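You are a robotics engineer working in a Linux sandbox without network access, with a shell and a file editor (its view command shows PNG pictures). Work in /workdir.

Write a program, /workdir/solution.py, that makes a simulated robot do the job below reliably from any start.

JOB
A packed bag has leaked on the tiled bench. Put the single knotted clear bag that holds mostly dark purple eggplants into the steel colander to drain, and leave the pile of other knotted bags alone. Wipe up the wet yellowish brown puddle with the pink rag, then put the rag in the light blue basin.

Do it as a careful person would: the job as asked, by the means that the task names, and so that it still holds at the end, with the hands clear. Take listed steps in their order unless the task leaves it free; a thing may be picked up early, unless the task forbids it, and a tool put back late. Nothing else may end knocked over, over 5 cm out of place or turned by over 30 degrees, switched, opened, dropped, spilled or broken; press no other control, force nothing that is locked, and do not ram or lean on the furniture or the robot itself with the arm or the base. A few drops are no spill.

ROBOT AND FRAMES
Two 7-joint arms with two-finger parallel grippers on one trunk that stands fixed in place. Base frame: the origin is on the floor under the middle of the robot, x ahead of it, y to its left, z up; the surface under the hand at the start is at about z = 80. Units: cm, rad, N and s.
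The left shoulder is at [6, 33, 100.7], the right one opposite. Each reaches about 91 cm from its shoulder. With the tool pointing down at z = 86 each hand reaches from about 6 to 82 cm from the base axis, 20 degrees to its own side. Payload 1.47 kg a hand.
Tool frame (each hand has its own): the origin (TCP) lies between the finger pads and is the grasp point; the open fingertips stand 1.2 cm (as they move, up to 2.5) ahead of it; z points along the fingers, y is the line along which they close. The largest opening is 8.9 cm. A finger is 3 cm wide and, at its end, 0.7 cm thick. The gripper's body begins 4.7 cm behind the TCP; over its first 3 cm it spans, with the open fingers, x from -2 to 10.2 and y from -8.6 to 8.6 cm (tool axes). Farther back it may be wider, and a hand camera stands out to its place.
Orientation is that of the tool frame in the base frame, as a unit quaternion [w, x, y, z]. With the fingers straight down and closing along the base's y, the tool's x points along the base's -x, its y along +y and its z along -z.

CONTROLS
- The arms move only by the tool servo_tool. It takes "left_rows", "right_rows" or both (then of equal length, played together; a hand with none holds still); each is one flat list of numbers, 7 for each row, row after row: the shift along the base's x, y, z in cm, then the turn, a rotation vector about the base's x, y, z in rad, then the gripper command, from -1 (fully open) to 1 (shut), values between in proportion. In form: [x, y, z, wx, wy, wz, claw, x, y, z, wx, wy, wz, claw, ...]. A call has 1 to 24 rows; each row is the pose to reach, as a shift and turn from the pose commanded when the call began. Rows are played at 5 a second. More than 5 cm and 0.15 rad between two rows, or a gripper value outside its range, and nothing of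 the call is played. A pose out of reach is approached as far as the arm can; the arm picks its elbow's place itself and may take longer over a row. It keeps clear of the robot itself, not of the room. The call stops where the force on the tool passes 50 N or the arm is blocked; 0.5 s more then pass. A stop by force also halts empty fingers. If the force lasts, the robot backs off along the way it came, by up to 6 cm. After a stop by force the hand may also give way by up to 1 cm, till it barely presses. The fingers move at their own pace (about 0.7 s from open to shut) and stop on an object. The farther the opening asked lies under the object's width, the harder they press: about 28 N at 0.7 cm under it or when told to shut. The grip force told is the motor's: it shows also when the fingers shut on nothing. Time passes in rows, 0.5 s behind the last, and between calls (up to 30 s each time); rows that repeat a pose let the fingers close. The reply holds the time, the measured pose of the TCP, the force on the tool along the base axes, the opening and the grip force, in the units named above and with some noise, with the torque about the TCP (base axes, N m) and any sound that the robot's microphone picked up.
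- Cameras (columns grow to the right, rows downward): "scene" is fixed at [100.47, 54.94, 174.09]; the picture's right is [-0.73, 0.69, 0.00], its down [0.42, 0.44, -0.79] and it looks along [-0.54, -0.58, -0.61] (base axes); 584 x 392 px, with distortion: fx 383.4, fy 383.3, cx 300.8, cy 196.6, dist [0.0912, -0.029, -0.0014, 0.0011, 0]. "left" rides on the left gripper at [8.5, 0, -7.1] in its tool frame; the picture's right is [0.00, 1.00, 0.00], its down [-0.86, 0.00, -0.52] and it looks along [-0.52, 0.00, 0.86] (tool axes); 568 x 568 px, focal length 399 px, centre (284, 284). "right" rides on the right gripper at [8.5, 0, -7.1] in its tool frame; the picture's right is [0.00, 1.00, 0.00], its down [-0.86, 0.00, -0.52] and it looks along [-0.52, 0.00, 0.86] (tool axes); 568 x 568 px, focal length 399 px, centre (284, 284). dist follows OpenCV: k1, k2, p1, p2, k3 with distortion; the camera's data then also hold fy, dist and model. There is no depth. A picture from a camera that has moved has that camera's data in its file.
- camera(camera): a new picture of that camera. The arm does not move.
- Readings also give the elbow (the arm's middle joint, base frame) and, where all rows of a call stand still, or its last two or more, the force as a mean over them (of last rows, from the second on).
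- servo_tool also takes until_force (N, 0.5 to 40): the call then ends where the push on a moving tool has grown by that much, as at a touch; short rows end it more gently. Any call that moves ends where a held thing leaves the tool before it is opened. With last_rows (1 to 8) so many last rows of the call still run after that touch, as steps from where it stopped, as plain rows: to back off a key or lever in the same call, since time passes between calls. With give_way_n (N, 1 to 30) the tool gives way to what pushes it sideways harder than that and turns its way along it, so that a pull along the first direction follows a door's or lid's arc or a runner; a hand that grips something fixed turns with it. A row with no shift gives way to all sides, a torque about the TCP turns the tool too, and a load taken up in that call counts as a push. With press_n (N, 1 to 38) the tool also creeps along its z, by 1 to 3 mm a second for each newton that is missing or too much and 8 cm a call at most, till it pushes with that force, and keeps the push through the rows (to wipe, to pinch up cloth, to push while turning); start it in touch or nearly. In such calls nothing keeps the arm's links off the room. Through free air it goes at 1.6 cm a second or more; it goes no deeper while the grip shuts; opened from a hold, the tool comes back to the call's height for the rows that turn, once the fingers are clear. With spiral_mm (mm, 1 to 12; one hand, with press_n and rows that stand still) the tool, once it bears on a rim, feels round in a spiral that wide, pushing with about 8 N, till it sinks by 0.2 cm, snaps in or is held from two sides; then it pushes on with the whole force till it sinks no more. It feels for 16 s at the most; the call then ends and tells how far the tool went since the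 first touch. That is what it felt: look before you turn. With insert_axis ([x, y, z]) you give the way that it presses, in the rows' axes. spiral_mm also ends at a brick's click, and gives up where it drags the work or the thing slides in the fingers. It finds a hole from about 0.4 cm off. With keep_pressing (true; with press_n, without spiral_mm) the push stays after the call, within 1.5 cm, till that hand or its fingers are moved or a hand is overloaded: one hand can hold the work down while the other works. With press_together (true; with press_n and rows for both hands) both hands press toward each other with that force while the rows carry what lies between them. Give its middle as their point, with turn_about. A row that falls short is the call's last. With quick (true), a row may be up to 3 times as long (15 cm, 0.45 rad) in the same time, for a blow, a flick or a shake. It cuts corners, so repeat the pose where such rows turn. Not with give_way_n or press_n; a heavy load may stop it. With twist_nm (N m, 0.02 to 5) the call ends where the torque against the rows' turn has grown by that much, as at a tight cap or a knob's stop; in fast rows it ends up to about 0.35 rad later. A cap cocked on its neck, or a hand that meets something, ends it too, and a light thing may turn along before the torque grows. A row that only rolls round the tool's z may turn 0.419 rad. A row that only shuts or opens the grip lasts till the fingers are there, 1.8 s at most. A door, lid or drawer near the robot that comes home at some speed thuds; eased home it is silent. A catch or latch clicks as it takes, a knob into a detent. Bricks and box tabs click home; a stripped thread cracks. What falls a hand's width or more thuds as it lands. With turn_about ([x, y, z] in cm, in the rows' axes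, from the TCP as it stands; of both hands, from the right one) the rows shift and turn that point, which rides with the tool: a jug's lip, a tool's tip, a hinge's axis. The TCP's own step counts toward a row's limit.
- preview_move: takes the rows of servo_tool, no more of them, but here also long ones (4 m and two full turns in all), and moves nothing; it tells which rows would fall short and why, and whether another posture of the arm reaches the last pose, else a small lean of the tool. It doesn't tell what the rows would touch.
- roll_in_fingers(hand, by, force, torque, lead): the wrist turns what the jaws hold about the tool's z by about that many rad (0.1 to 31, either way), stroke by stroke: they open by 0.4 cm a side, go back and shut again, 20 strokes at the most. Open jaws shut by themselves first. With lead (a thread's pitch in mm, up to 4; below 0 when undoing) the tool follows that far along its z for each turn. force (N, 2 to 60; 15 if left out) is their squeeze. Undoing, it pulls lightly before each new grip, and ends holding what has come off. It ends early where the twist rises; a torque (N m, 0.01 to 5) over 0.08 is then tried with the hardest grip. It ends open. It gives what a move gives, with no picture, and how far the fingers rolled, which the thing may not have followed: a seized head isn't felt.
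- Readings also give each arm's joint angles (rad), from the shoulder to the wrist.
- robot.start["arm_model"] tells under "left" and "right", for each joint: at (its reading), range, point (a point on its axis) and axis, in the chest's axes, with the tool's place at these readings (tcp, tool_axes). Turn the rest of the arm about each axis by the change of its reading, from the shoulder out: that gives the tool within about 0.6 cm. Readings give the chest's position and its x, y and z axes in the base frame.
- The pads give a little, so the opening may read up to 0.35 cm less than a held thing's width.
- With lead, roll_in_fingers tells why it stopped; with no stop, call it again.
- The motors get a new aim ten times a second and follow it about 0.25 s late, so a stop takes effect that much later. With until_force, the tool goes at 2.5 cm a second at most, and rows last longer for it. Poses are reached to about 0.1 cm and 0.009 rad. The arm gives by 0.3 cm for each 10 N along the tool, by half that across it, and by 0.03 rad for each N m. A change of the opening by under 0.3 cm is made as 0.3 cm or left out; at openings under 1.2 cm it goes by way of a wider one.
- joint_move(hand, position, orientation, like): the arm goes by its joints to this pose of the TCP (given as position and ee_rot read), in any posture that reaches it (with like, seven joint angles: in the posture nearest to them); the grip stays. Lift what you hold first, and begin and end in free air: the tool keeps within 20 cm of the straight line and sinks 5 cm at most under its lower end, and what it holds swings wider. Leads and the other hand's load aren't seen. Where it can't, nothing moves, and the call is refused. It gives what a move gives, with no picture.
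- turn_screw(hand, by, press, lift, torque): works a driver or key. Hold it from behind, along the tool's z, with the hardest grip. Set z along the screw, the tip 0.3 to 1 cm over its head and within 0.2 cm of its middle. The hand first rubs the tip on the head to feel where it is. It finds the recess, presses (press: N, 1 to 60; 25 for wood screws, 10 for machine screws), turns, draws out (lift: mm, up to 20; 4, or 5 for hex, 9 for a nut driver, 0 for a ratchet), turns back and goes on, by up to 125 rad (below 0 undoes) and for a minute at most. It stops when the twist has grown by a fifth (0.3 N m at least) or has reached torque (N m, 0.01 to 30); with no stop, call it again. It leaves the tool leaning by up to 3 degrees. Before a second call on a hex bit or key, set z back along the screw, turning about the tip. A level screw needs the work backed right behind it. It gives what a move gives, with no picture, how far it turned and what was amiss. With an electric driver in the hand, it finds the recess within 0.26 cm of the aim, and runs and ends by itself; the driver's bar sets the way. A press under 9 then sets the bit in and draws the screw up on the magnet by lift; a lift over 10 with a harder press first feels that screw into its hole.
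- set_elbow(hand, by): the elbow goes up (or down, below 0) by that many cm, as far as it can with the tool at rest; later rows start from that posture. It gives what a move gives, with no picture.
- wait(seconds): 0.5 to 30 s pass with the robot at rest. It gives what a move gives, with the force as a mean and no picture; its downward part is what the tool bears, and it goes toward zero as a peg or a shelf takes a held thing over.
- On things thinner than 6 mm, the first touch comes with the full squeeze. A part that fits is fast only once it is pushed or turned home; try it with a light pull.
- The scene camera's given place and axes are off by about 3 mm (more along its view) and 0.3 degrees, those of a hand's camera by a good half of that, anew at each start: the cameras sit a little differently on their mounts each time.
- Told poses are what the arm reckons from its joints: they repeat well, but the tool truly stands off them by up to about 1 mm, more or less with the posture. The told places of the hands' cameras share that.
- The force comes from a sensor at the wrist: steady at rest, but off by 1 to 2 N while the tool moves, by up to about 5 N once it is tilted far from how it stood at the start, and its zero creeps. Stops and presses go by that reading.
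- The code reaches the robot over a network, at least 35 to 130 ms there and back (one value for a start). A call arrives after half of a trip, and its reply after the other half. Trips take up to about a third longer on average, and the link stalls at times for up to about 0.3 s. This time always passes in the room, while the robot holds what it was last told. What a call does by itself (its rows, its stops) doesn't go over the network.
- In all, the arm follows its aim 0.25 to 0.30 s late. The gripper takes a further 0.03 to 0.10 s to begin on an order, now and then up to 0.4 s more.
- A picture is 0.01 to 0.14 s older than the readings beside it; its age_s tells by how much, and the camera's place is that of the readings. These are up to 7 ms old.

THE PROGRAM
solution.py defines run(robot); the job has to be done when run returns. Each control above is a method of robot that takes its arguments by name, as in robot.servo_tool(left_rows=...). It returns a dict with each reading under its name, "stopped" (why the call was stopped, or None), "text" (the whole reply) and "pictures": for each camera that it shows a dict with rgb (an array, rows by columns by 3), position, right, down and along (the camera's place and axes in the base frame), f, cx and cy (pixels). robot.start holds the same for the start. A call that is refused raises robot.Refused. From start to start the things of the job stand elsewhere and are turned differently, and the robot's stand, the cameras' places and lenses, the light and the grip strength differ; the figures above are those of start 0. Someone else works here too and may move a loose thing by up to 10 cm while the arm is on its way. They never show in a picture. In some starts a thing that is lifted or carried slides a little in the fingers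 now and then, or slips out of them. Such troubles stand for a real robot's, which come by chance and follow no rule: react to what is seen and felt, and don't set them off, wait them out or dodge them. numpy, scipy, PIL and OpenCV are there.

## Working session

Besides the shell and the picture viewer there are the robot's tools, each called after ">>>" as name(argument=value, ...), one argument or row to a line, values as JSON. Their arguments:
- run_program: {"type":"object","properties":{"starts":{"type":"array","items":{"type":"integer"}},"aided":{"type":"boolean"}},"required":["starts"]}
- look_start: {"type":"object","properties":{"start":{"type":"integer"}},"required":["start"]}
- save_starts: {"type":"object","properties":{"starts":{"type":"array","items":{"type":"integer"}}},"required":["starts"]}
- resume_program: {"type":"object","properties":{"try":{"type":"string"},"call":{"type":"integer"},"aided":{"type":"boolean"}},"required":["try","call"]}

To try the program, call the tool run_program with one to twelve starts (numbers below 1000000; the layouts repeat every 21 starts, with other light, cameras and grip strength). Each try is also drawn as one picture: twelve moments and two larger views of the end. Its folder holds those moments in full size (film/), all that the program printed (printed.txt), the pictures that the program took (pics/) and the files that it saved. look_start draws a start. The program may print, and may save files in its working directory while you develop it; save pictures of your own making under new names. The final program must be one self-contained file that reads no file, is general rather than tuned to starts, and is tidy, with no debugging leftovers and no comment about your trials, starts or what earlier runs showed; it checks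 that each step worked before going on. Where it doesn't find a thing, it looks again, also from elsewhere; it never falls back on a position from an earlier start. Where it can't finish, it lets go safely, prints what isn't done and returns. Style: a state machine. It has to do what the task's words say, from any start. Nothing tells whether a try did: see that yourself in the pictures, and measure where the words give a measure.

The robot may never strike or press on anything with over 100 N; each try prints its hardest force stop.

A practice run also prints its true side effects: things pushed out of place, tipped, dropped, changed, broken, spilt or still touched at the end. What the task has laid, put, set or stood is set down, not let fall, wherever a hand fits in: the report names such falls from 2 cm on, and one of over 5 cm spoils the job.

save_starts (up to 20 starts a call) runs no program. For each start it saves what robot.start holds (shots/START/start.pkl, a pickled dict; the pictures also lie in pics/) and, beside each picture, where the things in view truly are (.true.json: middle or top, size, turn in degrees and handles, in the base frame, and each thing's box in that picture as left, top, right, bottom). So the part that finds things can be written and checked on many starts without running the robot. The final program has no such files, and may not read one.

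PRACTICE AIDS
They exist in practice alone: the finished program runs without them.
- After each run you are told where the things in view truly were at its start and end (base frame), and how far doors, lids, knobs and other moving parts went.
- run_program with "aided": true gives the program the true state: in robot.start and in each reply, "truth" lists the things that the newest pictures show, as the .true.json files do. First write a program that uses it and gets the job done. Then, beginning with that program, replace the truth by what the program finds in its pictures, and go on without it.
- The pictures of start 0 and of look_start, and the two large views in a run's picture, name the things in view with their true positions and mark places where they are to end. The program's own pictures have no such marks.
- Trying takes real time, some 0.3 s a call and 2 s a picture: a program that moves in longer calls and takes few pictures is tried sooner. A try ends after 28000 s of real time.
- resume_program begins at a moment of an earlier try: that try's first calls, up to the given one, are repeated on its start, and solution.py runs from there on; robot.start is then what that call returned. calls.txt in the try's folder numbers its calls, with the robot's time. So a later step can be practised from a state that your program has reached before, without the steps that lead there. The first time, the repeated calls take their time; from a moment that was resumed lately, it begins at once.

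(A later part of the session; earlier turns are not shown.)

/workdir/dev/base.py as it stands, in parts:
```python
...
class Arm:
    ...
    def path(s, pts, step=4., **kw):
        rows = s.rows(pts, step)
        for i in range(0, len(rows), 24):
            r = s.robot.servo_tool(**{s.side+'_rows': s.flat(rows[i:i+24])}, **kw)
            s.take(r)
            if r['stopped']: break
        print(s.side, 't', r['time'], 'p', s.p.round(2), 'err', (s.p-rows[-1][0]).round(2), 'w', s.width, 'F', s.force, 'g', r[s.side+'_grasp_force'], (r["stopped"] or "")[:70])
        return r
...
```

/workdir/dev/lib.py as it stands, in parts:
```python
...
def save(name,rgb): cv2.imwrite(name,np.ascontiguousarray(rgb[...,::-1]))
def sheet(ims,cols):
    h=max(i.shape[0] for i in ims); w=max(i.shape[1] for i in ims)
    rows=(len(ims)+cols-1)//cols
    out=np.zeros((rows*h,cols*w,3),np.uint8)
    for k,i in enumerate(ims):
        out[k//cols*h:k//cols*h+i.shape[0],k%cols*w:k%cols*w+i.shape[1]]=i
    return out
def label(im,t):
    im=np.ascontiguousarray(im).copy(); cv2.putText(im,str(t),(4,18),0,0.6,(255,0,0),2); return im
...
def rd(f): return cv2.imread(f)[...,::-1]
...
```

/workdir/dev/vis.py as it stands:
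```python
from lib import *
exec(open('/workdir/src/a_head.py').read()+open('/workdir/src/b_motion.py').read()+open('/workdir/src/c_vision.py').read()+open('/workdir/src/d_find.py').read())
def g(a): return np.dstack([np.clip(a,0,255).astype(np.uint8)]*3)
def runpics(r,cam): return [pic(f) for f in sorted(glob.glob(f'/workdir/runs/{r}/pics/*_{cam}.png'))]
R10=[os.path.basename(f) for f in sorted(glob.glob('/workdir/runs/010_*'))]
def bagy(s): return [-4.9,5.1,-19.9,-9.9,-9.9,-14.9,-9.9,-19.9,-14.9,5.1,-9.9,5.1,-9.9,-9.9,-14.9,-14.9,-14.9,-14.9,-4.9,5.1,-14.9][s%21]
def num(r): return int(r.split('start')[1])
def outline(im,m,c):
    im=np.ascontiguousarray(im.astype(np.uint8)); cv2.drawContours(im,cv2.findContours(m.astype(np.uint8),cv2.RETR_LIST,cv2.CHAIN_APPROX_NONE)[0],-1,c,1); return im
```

```bash
cd /workdir; ls runs/011_start0; cut -c1-170 runs/011_start0/trace.txt | grep -v "pic "
```

```text
calls.txt
film
film.png
pics
printed.txt
solution.py
spill_027.png
spill_054.png
spill_073.png
spill_075.png
trace.txt
   0.0 #0 SURVEY
   0.0 #1     find_bowl colander [37.2 26.9]
   0.0 #2     find_bowl basin [ 48.8 -59.4]
   4.9 #3    l [39.16, -1.68, 116.87, 0.0, 0.0, -0.0] w 8.88 g 0.0 fz 0.1 el 129 
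   4.9 #3    r [44.04, -61.99, 118.0, 2.49, -0.0, 0.0] w 8.88 g 0.0 fz -0.3 el 129 
   4.9 #3 SEEK_BAG
   4.9 #4     find_bag  Bag[37.1 -5.3] 0.07
   4.9 #4 SIGHT_BAG
  10.1 #5    l [34.07, -1.42, 103.39, 2.25, 0.38, -0.47] w 8.88 g 0.0 fz 0.1 el 128 
  10.1 #6     find_bag  Bag[37.7 -5.2] -0.13
  10.1 #6 GRASP_BAG
  10.1 #7     find_bowl colander [37.  27.1]
  13.7 #8    l [37.61, -4.94, 91.92, 1.44, 0.0, 0.01] w 8.88 g 0.1 fz 0.1 el 129 
  13.7 #9     find_bag  Bag[37.6 -5.3] 0.40
  14.6 #10    l [37.78, -4.88, 89.11, 1.44, 0.0, 0.0] w 8.88 g 0.0 fz 0.0 el 129 
  17.8 #11    l [37.72, -4.83, 82.67, 1.44, 0.0, 0.0] w 8.88 g 0.1 fz 0.0 el 127 
  19.4 #12    l [37.72, -4.83, 82.8, 1.44, 0.0, -0.0] w 7.64 g 7.2 fz 3.1 el 127 
  20.9 #13    l [37.75, -4.89, 83.04, 1.44, 0.0, -0.01] w 6.4 g 23.3 fz 5.8 el 127 
  23.1 #14    l [37.76, -4.82, 87.67, 1.44, -0.0, 0.0] w 6.24 g 24.8 fz -1.1 el 128 
  23.1 #14 CARRY_BAG
  23.1 #15     find_bowl colander [36.9 27. ]
  28.1 #16    l [36.88, 26.99, 104.99, 1.44, 0.0, 0.0] w 6.12 g 20.2 fz -1.3 el 128 
  28.1 #17     find_bowl colander [36.1 27.1]
  29.5 #18    l [36.2, 27.89, 97.42, 1.44, -0.03, -0.2] w 6.04 g 21.0 fz -0.8 el 128 
  29.5 #19     find_bowl colander [37.1 27.1]
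  29.5 #19 SET_BAG
  34.6 #20    l [36.29, 27.89, 87.77, 1.44, -0.03, -0.19] w 5.64 g 5.9 fz 0.4 el 129 stopped in row 22 (left hand): the force on the tool changed by as much as was asked;
  36.4 #21    l [36.22, 27.82, 87.8, 1.44, -0.03, -0.19] w 8.88 g 0.1 fz 0.1 el 129 
  38.3 #22    l [36.25, 27.88, 97.36, 1.44, -0.02, -0.19] w 8.88 g 0.0 fz 0.2 el 128 
  38.3 #22 CHECK_BAG
  39.5 #23    l [36.09, 27.1, 105.02, 1.44, -0.0, -0.01] w 8.88 g 0.1 fz -0.1 el 128 
  39.5 #24     find_bowl colander [36.2 27.2]
  39.5 #24     bag_lies_in  True
  39.5 #24 SEEK_PUDDLE
  39.5 #25     find_puddle  pts[ 41.7 -22.1] [9.6 9.8]
  44.2 #26    l [43.04, -2.68, 104.19, -0.19, -0.51, -0.61] w 8.88 g 0.2 fz 1.5 el 128 
  44.2 #27     find_puddle  pts[ 41.1 -21.2] [10.4 10.6]
  44.2 #27     spill 86.67
  44.2 #27 SEEK_RAG
  44.2 #28     find_rag  pts[ 86.7 -48.7] [18.2 12.8]
  44.2 #28 SIGHT_RAG
  47.0 #29    l [43.07, -2.63, 104.13, -0.19, -0.51, -0.61] w 8.88 g 0.1 fz 1.4 el 128 
  47.0 #29    r [72.96, -46.01, 105.98, 2.95, 0.51, -0.1] w 8.88 g 0.2 fz 0.1 el 126 
  47.0 #30     find_rag  pts[ 86.5 -48. ] [18.2 11.8]
  47.0 #30 PINCH_RAG
  49.3 #31    r [80.61, -47.05, 93.11, 2.95, 0.49, -0.09] w 8.88 g 0.1 fz -0.3 el 118 
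  49.3 #32     find_rag  pts[ 86.2 -48.1] [18.8 11.5]
  51.0 #33    r [83.89, -47.51, 84.92, 2.95, 0.43, -0.08] w 8.88 g 0.0 fz 0.0 el 110 
  53.4 #34    r [83.96, -47.56, 81.86, 2.95, 0.43, -0.08] w 8.88 g 0.1 fz 0.6 el 109 stopped in row 9 (right hand): the force on the tool changed by as much as was asked;
  57.1 #35    r [83.94, -47.73, 82.96, 2.95, 0.44, -0.08] w 0.4 g 28.3 fz 7.3 el 110 
  60.7 #36    r [74.2, -45.69, 109.27, 2.96, 0.42, -0.08] w 0.4 g 28.1 fz -0.6 el 124 
  60.7 #37     pink_at_fingertips  True
  60.7 #37 WIPE
  61.7 #38    l [42.37, -1.67, 104.13, -0.19, -0.5, -0.62] w 8.88 g 0.1 fz 1.5 el 129 
  61.7 #38    r [74.27, -45.62, 109.24, 2.96, 0.42, -0.08] w 0.4 g 27.8 fz -0.2 el 124 
  61.7 #39     find_bowl basin [ 48.6 -59.6]
  67.5 #40    r [41.09, -21.12, 86.87, 3.96, 0.0, -0.0] w 0.36 g 28.3 fz -0.1 el 129 
  70.1 #41    r [41.12, -21.07, 83.23, 3.96, 0.0, -0.0] w 0.36 g 27.1 fz 0.5 el 130 stopped in row 10 (right hand): the force on the tool changed by as much as was asked;
  74.7 #42    r [41.16, -21.1, 83.06, 3.96, 0.0, -0.0] w 0.36 g 27.3 fz 4.9 el 130 
  80.0 #43    r [39.08, -19.34, 82.97, 3.96, 0.01, 0.0] w 0.36 g 27.4 fz 5.4 el 130 
  85.4 #44    r [44.0, -20.22, 82.97, 3.96, 0.01, 0.0] w 0.36 g 27.7 fz 5.0 el 130 
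  90.8 #45    r [45.71, -24.08, 82.97, 3.96, 0.01, 0.0] w 0.36 g 27.8 fz 3.5 el 130 
  92.5 #46    r [41.52, -27.97, 82.94, 3.96, 0.01, 0.0] w 0.36 g 28.1 fz 5.7 el 130 
  97.9 #47    r [42.0, -26.83, 82.93, 3.96, 0.0, 0.0] w 0.36 g 28.2 fz 4.9 el 130 
 103.3 #48    r [42.71, -21.26, 82.93, 3.96, 0.0, 0.0] w 0.36 g 28.3 fz 4.8 el 130 
 108.7 #49    r [44.44, -17.3, 82.92, 3.96, 0.0, 0.0] w 0.36 g 27.6 fz 5.6 el 130 
 109.9 #50    r [46.38, -19.58, 82.92, 3.96, 0.0, 0.0] w 0.36 g 28.1 fz 4.7 el 129 
 111.8 #51    r [41.06, -21.43, 90.77, 3.96, -0.0, 0.0] w 0.36 g 28.1 fz -0.5 el 129 
 111.8 #51 INSPECT
 114.2 #52    r [51.06, -32.23, 110.05, 3.96, 0.0, -0.0] w 0.36 g 27.9 fz 0.1 el 130 
 115.0 #53    r [51.05, -32.21, 109.99, 3.96, -0.0, -0.0] w 0.36 g 27.8 fz -0.4 el 130 
 115.0 #54     spill 18.62
 115.0 #54 WIPE
 116.1 #56     find_bowl basin [ 49.1 -59.6]
 119.7 #57    r [42.65, -19.12, 86.97, 3.96, 0.0, 0.0] w 0.36 g 27.4 fz -0.5 el 130 
 122.3 #58    r [42.74, -19.17, 83.06, 3.96, 0.0, 0.0] w 0.36 g 27.9 fz 0.9 el 130 stopped in row 10 (right hand): the force on the tool changed by as much as was asked; 
 123.9 #59    r [42.75, -19.16, 82.96, 3.96, 0.0, 0.0] w 0.36 g 27.7 fz 5.3 el 130 
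 129.3 #60    r [46.73, -11.71, 82.88, 3.96, -0.0, 0.0] w 0.36 g 27.4 fz 4.6 el 128 
 134.6 #61    r [39.33, -21.33, 82.91, 3.96, -0.0, 0.0] w 0.36 g 28.1 fz 4.2 el 130 
 140.0 #62    r [43.87, -19.78, 82.9, 3.96, 0.0, 0.0] w 0.36 g 28.1 fz 5.0 el 130 
 145.4 #63    r [45.76, -23.5, 82.92, 3.96, 0.0, 0.0] w 0.36 g 27.7 fz 3.5 el 130 
 147.2 #64    r [41.51, -27.37, 82.91, 3.96, 0.01, 0.01] w 0.36 g 28.3 fz 5.1 el 130 
 152.5 #65    r [43.45, -26.45, 82.89, 3.96, -0.0, 0.0] w 0.36 g 28.1 fz 4.9 el 130 
 157.9 #66    r [45.23, -24.86, 82.9, 3.97, 0.0, 0.0] w 0.36 g 27.8 fz 5.0 el 130 
 163.3 #67    r [46.08, -19.88, 82.86, 3.97, 0.0, 0.0] w 0.36 g 28.2 fz 5.8 el 129 
 168.7 #68    r [48.31, -13.54, 82.86, 3.96, 0.01, -0.0] w 0.36 g 27.7 fz 5.1 el 128 
 169.4 #69    r [47.39, -12.38, 82.85, 3.96, 0.01, -0.0] w 0.36 g 27.7 fz 5.8 el 128 
 172.0 #70    r [40.82, -21.16, 90.55, 3.97, -0.01, 0.0] w 0.36 g 28.0 fz -0.5 el 130 
 172.0 #70 INSPECT
 175.1 #71    r [51.01, -32.15, 110.12, 3.97, -0.0, -0.0] w 0.36 g 27.7 fz -0.7 el 130 
 175.9 #73     spill 0.0
 177.3 #74    l [45.94, -11.2, 102.07, -0.03, -0.62, -0.42] w 8.88 g 0.1 fz 1.8 el 121 
 177.3 #75     spill 0.0
 177.3 #75 CARRY_RAG
 182.9 #76    l [38.7, 27.52, 113.65, 2.49, -0.16, -0.11] w 8.88 g 0.0 fz 0.2 el 130 
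 185.2 #77    l [36.06, 41.97, 117.99, 3.43, -0.0, -0.0] w 8.88 g 0.1 fz 0.0 el 129 
 185.2 #78     find_bowl basin [ 49.2 -59.3]
 188.2 #79    r [49.22, -59.37, 113.98, 2.59, -0.0, -0.0] w 0.36 g 27.7 fz -0.5 el 129 
 188.2 #80     find_bowl basin [ 48.5 -58.8]
 189.5 #81    r [47.71, -58.3, 108.98, 2.59, 0.17, -0.11] w 0.36 g 28.2 fz 0.2 el 130 
 189.5 #82     find_bowl basin [ 48.7 -59.5]
 189.5 #82 SET_RAG
 191.6 #83    r [47.9, -58.31, 98.78, 2.6, 0.17, -0.11] w 0.36 g 27.4 fz -0.5 el 130 
 197.7 #84    r [47.98, -58.37, 86.81, 2.59, 0.17, -0.11] w 0.36 g 27.8 fz -0.1 el 129 
 198.9 #85    r [47.92, -58.28, 85.38, 2.6, 0.17, -0.11] w 0.36 g 27.5 fz -0.2 el 129 
 200.8 #86    r [47.9, -58.3, 85.38, 2.6, 0.17, -0.11] w 5.0 g 0.1 fz -0.1 el 129 
 203.6 #87    r [47.82, -58.27, 97.75, 2.6, 0.17, -0.11] w 5.0 g 0.1 fz -0.4 el 130 
 205.2 #88    r [47.85, -58.3, 97.76, 2.6, 0.17, -0.11] w 8.88 g 0.0 fz -0.3 el 130 
 205.2 #88 CHECK_RAG
 206.6 #89    r [48.51, -58.71, 110.08, 2.6, 0.0, -0.0] w 8.88 g 0.1 fz -0.2 el 130 
 206.6 #90     find_bowl basin [ 48.3 -58.5]
 206.6 #91     find_rag  pts[ 49.7 -59. ] [9.2 8.2]
 206.6 #91 WITHDRAW
 207.5 #92    l [36.03, 42.08, 118.0, 3.43, -0.0, -0.0] w 8.88 g 0.1 fz -0.1 el 129 
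 209.4 #93    r [44.12, -61.95, 117.87, 2.49, -0.0, 0.0] w 8.88 g 0.1 fz -0.3 el 129 
```

View /workdir/runs/011_start0/film.png

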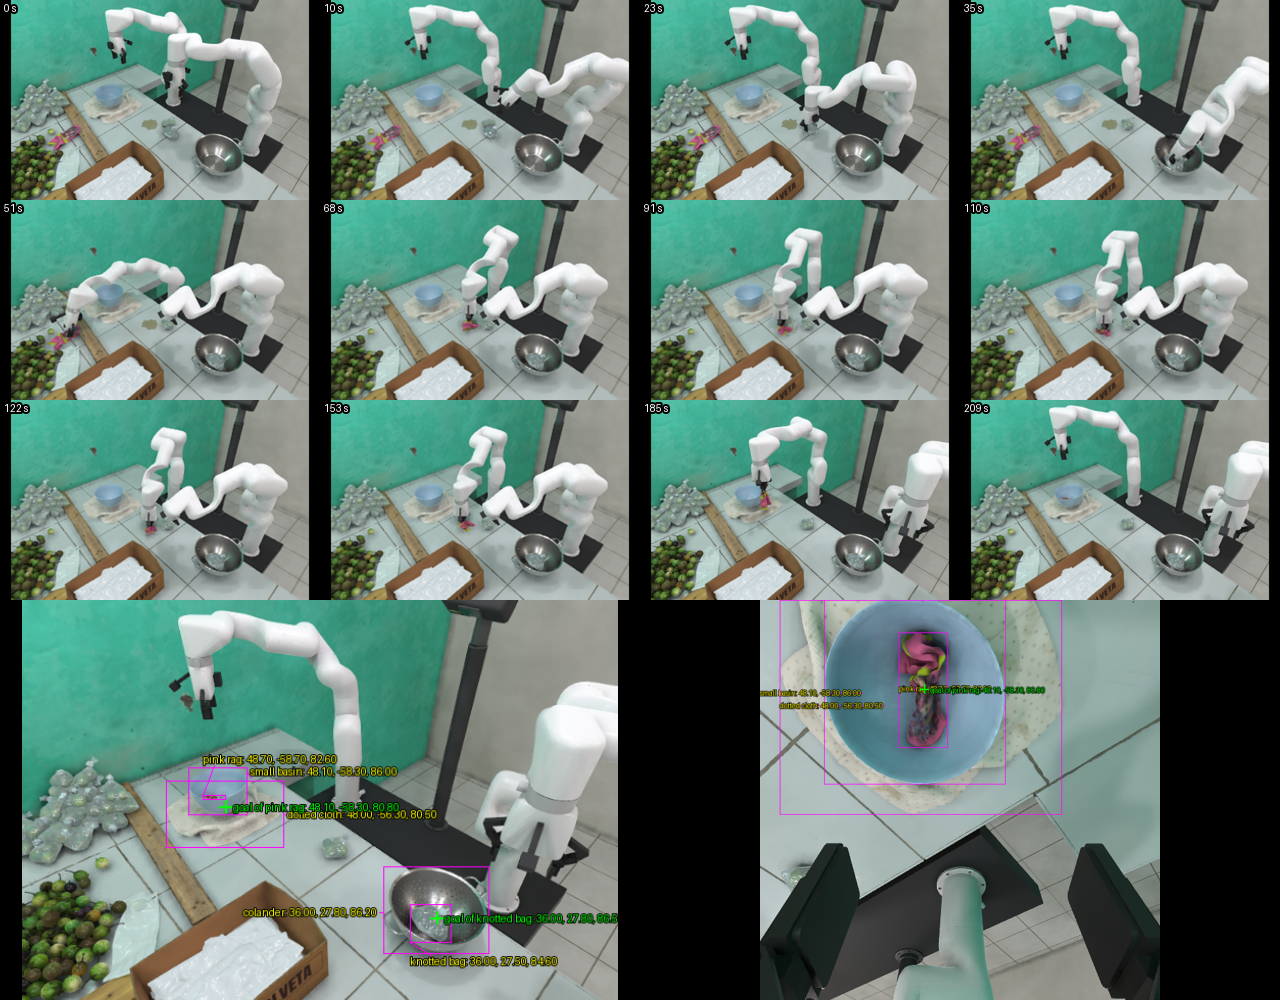

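```bash
cd /workdir; cat > dev/tr.sh <<'E'
#!/bin/bash
# tr.sh run from to : trace without pictures and without the wiping rows
grep -v " pic " /workdir/runs/$1/trace.txt | awk -v a=${2:-0} -v b=${3:-9999} '$1>=a && $1<=b' | grep -vE " r \[[-0-9.]+, [-0-9.]+, 8[23]\.[0-9]+, .* fz [3-7]\.[0-9] el [0-9]+ $" | sed 's/stopped in row/row/; s/the force on the tool changed by as much as was asked.*/touch/' | cut -c1-${4:-175}
E
chmod +x dev/tr.sh; dev/tr.sh 011_start2 5 | head -90
```

```text
   5.2 #3    l [31.56, -5.54, 121.39, 0.0, 0.0, 0.0] w 8.89 g 0.0 fz -0.1 el 129 
   5.2 #3    r [44.0, -62.0, 118.04, 2.49, 0.0, -0.0] w 8.89 g 0.2 fz 0.7 el 129 
   5.2 #3 SEEK_BAG
   5.2 #4     find_bag  Bag[ 36.8 -20.4] 0.14
   5.2 #4 SIGHT_BAG
  10.6 #5    l [34.34, -16.09, 103.33, 2.09, 0.3, -0.53] w 8.89 g 0.1 fz -1.3 el 130 
  10.6 #5    r [43.99, -62.04, 117.99, 2.49, -0.0, 0.0] w 8.89 g 0.0 fz 0.0 el 129 
  10.6 #6     find_bag  Bag[ 37.4 -19.6] -0.14
  10.6 #6 GRASP_BAG
  10.6 #7     find_bowl colander [38.3  5.8]
  14.3 #8    l [37.43, -19.65, 92.0, 1.43, 0.0, -0.0] w 8.89 g 0.1 fz 0.0 el 123 
  14.3 #9     find_bag  Bag[ 37.2 -19.2] 0.33
  15.4 #10    l [37.47, -19.54, 89.18, 1.43, 0.0, -0.0] w 8.89 g 0.1 fz 0.4 el 123 
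  18.7 #11    l [37.45, -19.55, 82.65, 1.43, 0.0, -0.0] w 8.89 g 0.1 fz 1.8 el 121 
  20.6 #12    l [37.42, -19.57, 82.84, 1.43, 0.0, -0.0] w 7.67 g 5.6 fz 2.8 el 121 
  22.3 #13    l [37.42, -19.62, 82.96, 1.43, 0.01, -0.0] w 6.08 g 22.0 fz 5.2 el 121 
  24.6 #14    l [37.39, -19.45, 87.66, 1.43, -0.01, 0.0] w 6.01 g 20.0 fz -1.2 el 122 
  24.6 #14 CARRY_BAG
  24.6 #15     find_bowl colander [38.4  6. ]
  28.9 #16    l [38.48, 5.93, 104.95, 1.43, 0.0, 0.0] w 5.72 g 9.4 fz -1.3 el 130 
  28.9 #17     find_bowl colander [38.1  5.4]
  30.6 #18    l [38.22, 6.16, 97.46, 1.43, -0.03, -0.2] w 5.69 g 8.3 fz -1.5 el 130 
  30.6 #19     find_bowl colander [38.6  5.9]
  30.6 #19 SET_BAG
  36.0 #20    l [38.22, 6.09, 87.5, 1.43, -0.03, -0.2] w 5.65 g 6.9 fz -0.5 el 130 row 23 (left hand): touch
  37.9 #21    l [38.23, 6.08, 87.51, 1.43, -0.03, -0.2] w 8.89 g 0.0 fz -0.4 el 130 
  40.0 #22    l [38.13, 6.12, 97.35, 1.43, -0.03, -0.2] w 8.89 g 0.2 fz -0.7 el 130 
  40.0 #22 CHECK_BAG
  41.3 #23    l [38.13, 5.46, 105.04, 1.43, 0.0, -0.01] w 8.89 g 0.0 fz 0.0 el 130 
  41.3 #24     find_bowl colander [38.   5.5]
  41.3 #24     bag_lies_in  True
  41.3 #24 SEEK_PUDDLE
  41.3 #25     find_puddle  pts[ 41.2 -35.8] [ 9.8 10. ]
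  46.3 #26    l [42.54, -16.71, 104.41, -0.29, -0.49, -0.56] w 8.89 g 0.2 fz -0.9 el 125 
  46.3 #27     find_puddle  pts[ 41.1 -36.2] [10.4 10.6]
  46.3 #27     spill 87.61
  46.3 #27 SEEK_RAG
  46.3 #28     find_rag  pts[ 86.1 -62.2] [18.5 13.2]
  46.3 #28 SIGHT_RAG
  49.9 #29    r [72.87, -57.51, 106.08, 2.79, 0.57, -0.2] w 8.89 g 0.1 fz 0.0 el 125 
  49.9 #30     find_rag  pts[ 86.4 -62.8] [18.5 11.8]
  49.9 #30 PINCH_RAG
  51.7 #31    r [80.79, -60.61, 92.87, 2.79, 0.55, -0.21] w 8.89 g 0.1 fz 0.1 el 116 
  51.7 #32     find_rag  pts[ 86.2 -62.8] [19.  11.8]
  53.8 #33    r [84.01, -61.93, 85.05, 2.79, 0.64, -0.24] w 8.89 g 0.0 fz -0.7 el 109 
  56.2 #34    r [84.07, -61.95, 82.11, 2.79, 0.64, -0.24] w 8.89 g 0.1 fz 0.5 el 108 row 9 (right hand): touch
  59.9 #35    r [84.16, -62.24, 83.02, 2.78, 0.65, -0.25] w 0.36 g 28.1 fz 8.4 el 108 
  63.9 #36    r [69.81, -56.37, 109.1, 2.78, 0.63, -0.23] w 0.36 g 27.9 fz -0.1 el 128 
  63.9 #37     pink_at_fingertips  True
  63.9 #37 WIPE
  64.9 #38    l [42.36, -16.97, 104.37, -0.29, -0.49, -0.56] w 8.89 g 0.0 fz -1.2 el 125 
  64.9 #39     find_bowl basin [ 34.1 -67.6]
  70.8 #40    l [42.42, -16.97, 104.39, -0.29, -0.49, -0.56] w 8.89 g 0.0 fz -1.0 el 124 
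  70.8 #40    r [41.11, -36.21, 87.0, 3.55, 0.0, 0.01] w 0.36 g 27.4 fz 0.1 el 130 
  73.5 #41    r [41.23, -36.16, 83.05, 3.55, 0.0, 0.01] w 0.36 g 27.8 fz 1.6 el 130 row 10 (right hand): touch
 116.7 #51    r [41.09, -36.27, 90.71, 3.55, 0.0, -0.0] w 0.36 g 28.2 fz -0.2 el 130 
 116.7 #51 INSPECT
 120.0 #52    r [51.12, -47.11, 110.08, 3.55, -0.0, -0.0] w 0.36 g 28.3 fz -0.2 el 130 
 120.9 #54     spill 15.75
 120.9 #54 WIPE
 122.1 #56     find_bowl basin None
 125.8 #57    r [41.84, -34.37, 86.91, 3.55, -0.0, -0.0] w 0.36 g 27.4 fz 0.0 el 130 
 128.4 #58    r [41.86, -34.43, 83.32, 3.55, -0.0, 0.0] w 0.36 g 28.1 fz 1.8 el 130 row 10 (right hand): touch
 137.7 #60 RECOVER
 139.9 #61    l [42.27, -17.48, 108.58, -0.35, -0.49, -0.66] w 8.89 g 0.0 fz -1.6 el 126 row 9 (left hand): the force on the tool passed its limit at 53 N (the readings are fr
 139.9 #61    r [43.14, -27.02, 93.36, 3.53, -0.06, -0.04] w 0.36 g 28.6 fz 0.0 el 128 row 9 (left hand): the force on the tool passed its limit at 53 N (the readings are from
 139.9 #61 INSPECT
 141.6 #62    l [41.76, -17.72, 112.75, -0.42, -0.48, -0.74] w 8.89 g 0.1 fz -1.2 el 126 row 5 (left hand): the force on the tool passed its limit at 54 N (the readings are fr
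 141.6 #62    r [38.74, -28.2, 98.57, 3.52, -0.28, -0.11] w 0.36 g 27.5 fz 0.5 el 128 row 5 (left hand): the force on the tool passed its limit at 54 N (the readings are from 
 141.6 #62 RECOVER
 142.7 #63    l [42.22, -17.33, 113.94, -0.41, -0.46, -0.75] w 8.93 g 0.2 fz 14.2 el 126 
 142.7 #63    r [38.4, -28.24, 100.29, 3.52, -0.31, -0.14] w 0.36 g 28.2 fz -16.4 el 129 
 142.7 #63 INSPECT
 144.3 #64    l [42.12, -17.32, 116.68, -0.44, -0.46, -0.81] w 8.96 g 1.6 fz 0.6 el 127 row 5 (right hand): the arm was blocked (hand on the other arm); the commanded pose is 
 144.3 #64    r [35.71, -29.75, 104.96, 3.52, -0.49, -0.22] w 0.36 g 27.8 fz 3.3 el 130 row 5 (right hand): the arm was blocked (hand on the other arm); the commanded pose is 
 144.3 #64 RECOVER
 144.3 #64 INSPECT
 146.7 #65    l [42.26, -17.29, 116.34, -0.44, -0.46, -0.81] w 8.89 g 0.0 fz -1.8 el 127 
 146.7 #65    r [50.86, -47.09, 109.62, 3.52, -0.01, -0.02] w 0.36 g 27.8 fz -0.2 el 128 
 148.2 #66    l [42.35, -16.88, 104.41, -0.29, -0.5, -0.56] w 8.89 g 0.1 fz -0.7 el 125 
 148.2 #67     spill 2.11
 148.2 #67 WIPE
 149.3 #68    l [42.38, -17.07, 104.31, -0.29, -0.5, -0.56] w 8.89 g 0.0 fz -1.1 el 124 
 149.3 #69     find_bowl basin None
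 153.6 #70    r [41.69, -35.87, 87.02, 3.55, 0.0, 0.0] w 0.36 g 27.8 fz 0.2 el 126 
 156.2 #71    r [41.72, -35.88, 83.23, 3.55, 0.0, 0.0] w 0.36 g 27.5 fz 2.0 el 127 row 10 (right hand): touch
 199.8 #81    r [40.99, -36.26, 90.77, 3.55, -0.0, -0.0] w 0.36 g 27.9 fz -0.1 el 128 
 199.8 #81 INSPECT
 202.3 #82    r [51.17, -47.25, 110.12, 3.55, -0.0, -0.0] w 0.36 g 28.3 fz -0.4 el 130 
 203.3 #83    l [42.45, -16.94, 104.32, -0.29, -0.49, -0.56] w 8.89 g 0.0 fz -1.3 el 125 
```

```bash
cd /workdir; dev/tr.sh 011_start4 5 55; echo; dev/tr.sh 011_start11 5 45; dev/tr.sh 011_start11 105 240 | grep -v "   l "
```

```text
   5.7 #3    l [32.05, -0.28, 123.17, 0.0, 0.0, 0.0] w 8.9 g 0.1 fz -0.2 el 130 
   5.7 #3    r [40.92, -55.05, 118.02, 3.24, -0.0, 0.01] w 8.9 g 0.0 fz -0.2 el 130 
   7.6 #4    r [43.96, -61.89, 117.95, 2.49, 0.0, -0.01] w 8.9 g 0.1 fz 0.0 el 130 
   7.6 #4 SEEK_BAG
   7.6 #5     find_bag  Bag[ 37.  -10.2] 0.13
   7.6 #5 SIGHT_BAG
  12.9 #6    l [34.09, -6.22, 103.31, 2.19, 0.35, -0.49] w 8.9 g 0.0 fz -0.1 el 129 
  12.9 #7     find_bag  Bag[ 37.6 -10.2] -0.13
  12.9 #7 GRASP_BAG
  12.9 #8     find_bowl colander [44.8 33.3]
  16.5 #9    l [37.63, -9.62, 91.99, 1.44, -0.0, -0.0] w 8.9 g 0.1 fz 0.3 el 128 
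  16.5 #10     find_bag  Bag[37.7 -9.9] 0.49
  17.4 #11    l [37.72, -9.59, 89.06, 1.44, -0.0, 0.0] w 8.9 g 0.2 fz -0.4 el 127 
  20.6 #12    l [37.69, -9.56, 82.76, 1.44, -0.0, 0.0] w 8.9 g 0.1 fz 0.0 el 126 
  22.0 #13    l [37.65, -9.58, 82.91, 1.44, -0.0, 0.0] w 7.71 g 6.5 fz 2.8 el 125 
  23.6 #14    l [37.72, -9.7, 83.11, 1.43, -0.01, 0.0] w 6.43 g 24.0 fz 6.5 el 125 
  25.6 #15    l [37.7, -9.45, 87.65, 1.44, -0.0, -0.0] w 6.24 g 24.8 fz -1.5 el 127 
  25.6 #15 CARRY_BAG
  25.6 #16     find_bowl colander [44.7 33.2]
  31.0 #17    l [44.63, 33.24, 104.94, 1.44, 0.0, 0.0] w 6.24 g 24.0 fz -1.1 el 130 
  31.0 #18     find_bowl colander [45.3 32.6]
  32.5 #19    l [45.53, 33.35, 97.44, 1.45, -0.02, -0.21] w 6.24 g 24.2 fz -1.0 el 130 
  32.5 #20     find_bowl colander [44.8 32.8]
  32.5 #20 SET_BAG
  38.3 #21    l [45.57, 33.31, 86.27, 1.45, -0.02, -0.2] w 6.27 g 25.0 fz 1.1 el 130 row 24 (left hand): touch
  40.0 #22    l [45.55, 33.25, 86.17, 1.44, -0.03, -0.2] w 8.9 g 0.1 fz -0.3 el 130 
  42.2 #23    l [45.47, 33.3, 97.46, 1.44, -0.02, -0.2] w 8.9 g 0.0 fz -0.1 el 130 
  42.2 #23 CHECK_BAG
  43.4 #24    l [45.38, 32.57, 104.95, 1.44, 0.0, -0.01] w 8.83 g 0.0 fz -0.4 el 130 
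  43.4 #25     find_bowl colander [45.2 32.2]
  43.4 #25     bag_lies_in  True
  43.4 #25 SEEK_PUDDLE
  43.4 #26     find_puddle  pts[ 40.  -24.6] [8.2 7.8]
  48.1 #27    l [41.29, -5.22, 104.26, -0.23, -0.5, -0.59] w 8.9 g 0.0 fz -0.1 el 128 
  48.1 #28     find_puddle  None
  48.1 #28 SEEK_PUDDLE
  48.1 #29     find_puddle  pts[ 40.  -24.6] [8.4 7.8]
  49.1 #30    l [41.4, -5.13, 104.24, -0.23, -0.51, -0.6] w 8.9 g 0.1 fz -0.1 el 128 
  49.1 #31     find_puddle  None
  49.1 #31 SEEK_PUDDLE
  49.1 #32     find_puddle  pts[ 40.1 -24.6] [8.2 7.8]
  50.1 #33    l [41.33, -5.29, 104.21, -0.23, -0.51, -0.59] w 8.9 g 0.0 fz -0.2 el 128 
  50.1 #34     find_puddle  None
  50.1 #34 SEEK_PUDDLE
  50.1 #35     find_puddle  pts[ 40.  -24.6] [8.2 7.8]
  51.1 #36    l [41.23, -5.21, 104.22, -0.23, -0.5, -0.59] w 8.9 g 0.1 fz -0.3 el 129 
  51.1 #37     find_puddle  None
  51.1 #37 SEEK_PUDDLE
  51.1 #38     find_puddle  pts[ 39.9 -24.6] [8.2 7.6]
  52.1 #39    l [41.3, -5.23, 104.2, -0.24, -0.51, -0.6] w 8.9 g 0.0 fz 0.1 el 129 
  52.1 #40     find_puddle  None
  52.1 #40 SEEK_PUDDLE
  52.1 #41     find_puddle  pts[ 40.  -24.7] [8.  7.6]
  53.1 #43     find_puddle  None
  53.1 #43 SEEK_PUDDLE
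  53.1 #44     find_puddle  pts[ 40.  -24.6] [8.  7.8]
  54.1 #45    l [41.37, -5.15, 104.27, -0.23, -0.51, -0.59] w 8.9 g 0.0 fz 0.2 el 128 
  54.1 #46     find_puddle  None
  54.1 #46 SEEK_PUDDLE
  54.1 #47     find_puddle  pts[ 40.  -24.6] [8. 8.]

   5.7 #3    l [38.38, 7.85, 118.47, 0.0, 0.0, 0.0] w 8.88 g 0.1 fz 0.0 el 130 
   5.7 #3    r [42.0, -53.58, 118.37, 3.24, 0.0, -0.0] w 8.88 g 0.1 fz 0.2 el 130 
   7.5 #4    r [43.97, -61.95, 117.98, 2.49, 0.01, 0.0] w 8.88 g 0.1 fz 0.4 el 129 
   7.5 #4 SEEK_BAG
   7.5 #5     find_bag  Bag[37.   4.7] 0.01
   7.5 #5 SIGHT_BAG
  13.2 #6    l [33.36, 8.11, 103.37, 2.41, 0.45, -0.4] w 8.88 g 0.0 fz -0.4 el 123 
  13.2 #7     find_bag  Bag[37.5  5. ] -0.13
  13.2 #7 GRASP_BAG
  13.2 #8     find_bowl colander [42.6 42.6]
  17.2 #9    l [37.49, 5.14, 92.0, 1.44, -0.0, -0.0] w 8.88 g 0.1 fz 0.3 el 130 
  17.2 #10     find_bag  Bag[37.5  5. ] 0.46
  18.1 #11    l [37.52, 5.38, 88.95, 1.44, -0.0, -0.0] w 8.88 g 0.1 fz 0.1 el 130 
  21.3 #12    l [37.52, 5.39, 82.78, 1.44, -0.0, -0.0] w 8.88 g 0.0 fz -0.1 el 130 
  22.7 #13    l [37.57, 5.37, 82.91, 1.44, -0.0, -0.0] w 7.72 g 6.4 fz 2.6 el 130 
  24.3 #14    l [37.57, 5.27, 83.06, 1.44, -0.0, -0.0] w 6.45 g 23.6 fz 8.1 el 130 
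  26.5 #15    l [37.55, 5.37, 87.78, 1.44, -0.0, -0.0] w 6.25 g 23.5 fz -1.0 el 130 
  26.5 #15 CARRY_BAG
  26.5 #16     find_bowl colander [42.4 42.4]
  31.6 #17    l [42.44, 42.48, 104.96, 1.44, 0.01, 0.0] w 6.25 g 24.2 fz -0.8 el 130 
  31.6 #18     find_bowl colander [42.1 41.8]
  33.0 #19    l [42.23, 42.62, 97.33, 1.44, -0.02, -0.2] w 6.25 g 24.0 fz -1.1 el 130 
  33.0 #20     find_bowl colander [42.6 42.6]
  33.0 #20 SET_BAG
  38.7 #21    l [42.25, 42.61, 86.03, 1.43, -0.02, -0.19] w 6.25 g 24.2 fz 1.1 el 130 row 24 (left hand): touch
  40.3 #22    l [42.24, 42.6, 86.03, 1.44, -0.03, -0.2] w 8.85 g 0.0 fz 0.0 el 130 
  42.5 #23    l [42.18, 42.6, 97.4, 1.44, -0.03, -0.2] w 8.85 g 0.1 fz -0.1 el 130 
  42.5 #23 CHECK_BAG
  43.7 #24    l [42.07, 41.88, 104.99, 1.44, 0.0, -0.0] w 8.85 g 0.1 fz 0.2 el 130 
  43.7 #25     find_bowl colander [42.  41.8]
  43.7 #25     bag_lies_in  True
  43.7 #25 SEEK_PUDDLE
  43.7 #26     find_puddle  pts[ 41.1 -10.9] [ 9.8 10.2]
 118.8 #52    r [40.97, -11.4, 90.55, 4.2, 0.0, -0.0] w 0.35 g 27.7 fz 0.1 el 130 
 118.8 #52 INSPECT
 121.2 #53    r [51.12, -22.24, 110.11, 4.2, 0.0, 0.0] w 0.35 g 27.8 fz 0.6 el 130 
 122.0 #54    r [51.02, -22.18, 110.01, 4.2, 0.0, -0.0] w 0.35 g 27.7 fz 0.2 el 130 
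 122.0 #55     spill 5.22
 122.0 #55 WIPE
 123.0 #57     find_bowl basin [ 37.1 -37.9]
 126.5 #58    r [41.1, -10.42, 86.97, 4.2, -0.0, 0.0] w 0.35 g 28.1 fz 0.1 el 130 
 129.2 #59    r [41.15, -10.37, 83.02, 4.2, -0.0, 0.0] w 0.35 g 28.1 fz 1.6 el 130 row 10 (right hand): touch
 176.5 #70    r [40.94, -11.52, 90.55, 4.2, -0.01, -0.0] w 0.35 g 27.2 fz -0.1 el 130 
 176.5 #70 INSPECT
 179.1 #71    r [51.05, -22.2, 109.98, 4.2, 0.0, -0.0] w 0.35 g 28.2 fz -0.2 el 130 
 179.9 #73     spill 0.0
 182.2 #75     spill 0.0
 182.2 #75 CARRY_RAG
 187.8 #76    r [51.01, -22.19, 110.07, 4.2, 0.0, -0.0] w 0.35 g 27.7 fz 0.3 el 130 
 190.8 #78     find_bowl basin [ 37.2 -38.1]
 194.3 #79    r [37.25, -38.05, 113.86, 2.99, -0.0, -0.0] w 0.35 g 27.4 fz 0.3 el 129 
 194.3 #80     find_bowl basin [ 37.2 -38.5]
 195.5 #81    r [36.45, -38.39, 109.05, 2.98, 0.2, -0.02] w 0.35 g 27.9 fz 0.7 el 126 
 195.5 #82     find_bowl basin [ 37.  -37.8]
 195.5 #82 SET_RAG
 197.6 #83    r [36.46, -38.39, 98.79, 2.98, 0.2, -0.04] w 0.35 g 27.7 fz 0.0 el 125 
 203.0 #84    r [36.44, -38.43, 86.76, 2.98, 0.2, -0.04] w 0.35 g 28.2 fz 0.7 el 128 
 204.2 #85    r [36.45, -38.38, 85.37, 2.98, 0.2, -0.04] w 0.35 g 28.0 fz 0.7 el 129 
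 206.2 #86    r [36.46, -38.38, 85.39, 2.98, 0.2, -0.04] w 5.05 g 0.1 fz 0.5 el 129 
 209.0 #87    r [36.4, -38.32, 97.76, 2.98, 0.2, -0.04] w 5.05 g 0.0 fz 0.5 el 126 
 210.6 #88    r [36.4, -38.33, 97.75, 2.98, 0.2, -0.04] w 8.88 g 0.1 fz 0.3 el 126 
 210.6 #88 CHECK_RAG
 211.9 #89    r [37.22, -38.53, 110.02, 2.98, 0.01, 0.0] w 8.88 g 0.1 fz 0.4 el 128 
 211.9 #90     find_bowl basin [ 37.  -38.5]
 211.9 #91     find_rag  None
 211.9 #91 SEEK_RAG
 211.9 #92     find_rag  None
 211.9 #93     find_rag  pts[ 35.5 -37.1] [14.2  7.2]
 211.9 #93 SIGHT_RAG
 213.3 #94    r [35.59, -37.08, 105.98, 3.01, -0.01, -0.0] w 8.88 g 0.0 fz 0.4 el 128 
 213.3 #95     find_rag  pts[ 35.6 -37.2] [14.5  7.2]
 213.3 #95 PINCH_RAG
 214.8 #96    r [35.53, -37.16, 92.98, 3.0, -0.0, 0.01] w 8.88 g 0.0 fz 0.7 el 128 
 214.8 #97     find_rag  pts[ 35.  -37.2] [15.5  7.8]
 216.5 #98    r [33.5, -36.89, 85.02, 3.0, 0.01, 0.0] w 8.88 g 0.0 fz 0.5 el 129 
 218.1 #99    r [33.62, -36.92, 83.57, 3.0, 0.01, -0.0] w 8.88 g 0.0 fz 1.3 el 129 row 5 (right hand): touch
 228.1 #101    r [33.42, -36.84, 109.8, 3.0, -0.01, -0.0] w 0.4 g 8.7 fz 0.4 el 127 
 228.1 #102     pink_at_fingertips  True
 228.1 #102 CARRY_RAG
 229.0 #104     find_bowl basin [ 36.6 -37.4]
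 230.0 #105    r [36.65, -37.38, 113.96, 3.0, -0.0, 0.01] w 0.4 g 8.4 fz 0.2 el 129 
 230.0 #106     find_bowl basin [ 36.6 -37.9]
 231.3 #107    r [35.82, -37.76, 109.06, 2.99, 0.2, -0.03] w 0.4 g 8.0 fz 0.7 el 125 
 231.3 #108     find_bowl basin [ 36.6 -37.4]
 231.3 #108 SET_RAG
 233.4 #109    r [35.9, -37.73, 98.75, 2.99, 0.19, -0.03] w 0.4 g 8.5 fz 0.6 el 125 
 238.8 #110    r [35.84, -37.73, 86.84, 2.99, 0.19, -0.03] w 0.4 g 8.6 fz 0.5 el 128 
 240.0 #111    r [35.94, -37.7, 85.31, 2.99, 0.19, -0.03] w 0.4 g 8.6 fz 0.8 el 128 
```

```bash
cd /workdir; sed -n 58,64p runs/011_start2/calls.txt | cut -c1-400; grep -n "13[0-9]\.[0-9] #" runs/011_start2/trace.txt | cut -c1-260; dev/tr.sh 011_start2 202 260 | cut -c1-120| head -40; cd dev; python - <<'E'
from vis import *
import re
ims=[]
for r in ('011_start0','011_start2','011_start11'):
    for f in sorted(glob.glob(f'/workdir/runs/{r}/spill_*.png'))[:7]: ims.append(label(rd(f),r[9:]+'/'+f[-7:-4]))
for f in ['011_start4/pics/028_left','011_start11/pics/091_right','011_start0/pics/091_right','011_start0/pics/006_left','011_start0/pics/017_left','011_start0/pics/080_right']:
    f=sorted(glob.glob('/workdir/runs/'+f[:-len(f.split('/')[-1])]+'*'+f.split('/')[-1].split('_')[1]+'.png'),key=lambda x:abs(int(os.path.basename(x)[:3])-int(f.split('/')[-1][:3])))[0]
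    ims.append(label(cv2.resize(rd(f),(273,273),interpolation=cv2.INTER_AREA),f.split('start')[1].replace('/pics','')[:-4]))
save('s0.png',sheet(ims,7))
E
```

```text
58 128.4 s servo_tool
59 130.3 s servo_tool
60 137.7 s servo_tool
61 139.9 s servo_tool
62 141.6 s servo_tool
63 142.7 s servo_tool
64 144.3 s servo_tool
95: 130.3 #59    r [41.94, -34.43, 83.17, 3.55, 0.0, 0.0] w 0.36 g 28.0 fz 3.9 el 130 
96: 137.7 #60    r [44.8, -25.88, 83.09, 3.54, -0.0, -0.0] w 0.36 g 26.9 fz 4.6 el 129 
97: 137.7 #60 RECOVER
98: 139.9 #61    l [42.27, -17.48, 108.58, -0.35, -0.49, -0.66] w 8.89 g 0.0 fz -1.6 el 126 stopped in row 9 (left hand): the force on the tool passed its limit at 53 N (the readings are from after the stop) (hand on the other arm); the commanded pose is now t
99: 139.9 #61    r [43.14, -27.02, 93.36, 3.53, -0.06, -0.04] w 0.36 g 28.6 fz 0.0 el 128 stopped in row 9 (left hand): the force on the tool passed its limit at 53 N (the readings are from after the stop) (hand on the other arm); the commanded pose is now the
100: 139.9 #61 INSPECT
 202.3 #82    r [51.17, -47.25, 110.12, 3.55, -0.0, -0.0] w 0.36 g 28.3 fz -0.4 el 130 
 203.3 #83    l [42.45, -16.94, 104.32, -0.29, -0.49, -0.56] w 8.89 g 0.0 fz -1.3 el 125 
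 203.3 #83    r [51.16, -47.2, 110.06, 3.55, -0.0, -0.0] w 0.36 g 27.6 fz -0.2 el 130 
 203.3 #84     spill 0.0
 205.1 #85    l [44.48, -22.68, 103.02, -0.19, -0.57, -0.44] w 8.89 g 0.1 fz -0.5 el 111 
 205.1 #85 RECOVER
 205.1 #85 INSPECT
 206.2 #86    r [51.13, -47.17, 110.05, 3.55, 0.0, -0.0] w 0.36 g 28.1 fz 0.5 el 130 
 207.6 #87    l [42.4, -16.93, 104.32, -0.29, -0.5, -0.57] w 8.89 g 0.0 fz -1.8 el 124 
 207.6 #87    r [51.16, -47.15, 109.99, 3.55, 0.0, -0.0] w 0.36 g 28.1 fz -0.2 el 130 
 207.6 #88     spill 0.0
 209.4 #89    l [44.52, -22.57, 103.15, -0.21, -0.57, -0.43] w 8.89 g 0.1 fz -0.3 el 111 
 209.4 #89 RECOVER
 209.4 #89 INSPECT
 210.5 #90    l [44.52, -22.56, 103.08, -0.21, -0.57, -0.43] w 8.89 g 0.1 fz -1.0 el 111 
 210.5 #90    r [51.11, -47.19, 110.0, 3.55, -0.0, 0.0] w 0.36 g 28.1 fz -0.1 el 130 
 212.6 #91    l [42.37, -17.12, 104.38, -0.29, -0.5, -0.57] w 8.89 g 0.0 fz -1.2 el 124 
 212.6 #92     spill 0.0
 214.4 #93    l [44.59, -22.58, 103.1, -0.2, -0.57, -0.44] w 8.89 g 0.1 fz -0.9 el 112 
 214.4 #93 RECOVER
 214.4 #93 INSPECT
 215.3 #94    r [51.11, -47.16, 109.98, 3.55, 0.0, -0.0] w 0.36 g 27.8 fz -0.2 el 130 
 216.7 #95    l [42.39, -16.98, 104.36, -0.29, -0.5, -0.57] w 8.89 g 0.1 fz -1.0 el 124 
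 216.7 #95    r [51.13, -47.08, 109.97, 3.55, 0.0, -0.0] w 0.36 g 27.9 fz 0.0 el 130 
 216.7 #96     spill 0.0
 218.4 #97    l [44.57, -22.73, 102.86, -0.19, -0.57, -0.44] w 8.89 g 0.1 fz -1.3 el 109 
 218.4 #97    r [51.09, -47.16, 109.96, 3.55, 0.0, -0.0] w 0.36 g 28.0 fz -0.2 el 130 
 218.4 #97 RECOVER
 218.4 #97 INSPECT
 219.5 #98    l [44.61, -22.68, 102.97, -0.19, -0.56, -0.44] w 8.89 g 0.0 fz -0.8 el 109 
 219.5 #98    r [51.15, -47.17, 110.04, 3.55, -0.0, 0.0] w 0.36 g 27.7 fz -0.2 el 130 
 221.1 #99    l [42.38, -16.94, 104.45, -0.29, -0.5, -0.57] w 8.89 g 0.1 fz -0.8 el 124 
 221.1 #100     spill 0.0
 223.0 #101    l [44.57, -22.55, 103.1, -0.2, -0.57, -0.44] w 8.89 g 0.1 fz -1.1 el 111 
 223.0 #101 RECOVER
 223.0 #101 INSPECT
 225.3 #103    l [42.42, -16.93, 104.52, -0.29, -0.49, -0.56] w 8.89 g 0.1 fz -1.1 el 124 
 225.3 #103    r [51.17, -47.13, 109.99, 3.55, 0.01, 0.0] w 0.36 g 27.9 fz -0.3 el 130 
 225.3 #104     spill 0.0
 227.8 #105    l [44.55, -22.5, 102.98, -0.19, -0.57, -0.44] w 8.89 g 0.0 fz -0.7 el 109 
```

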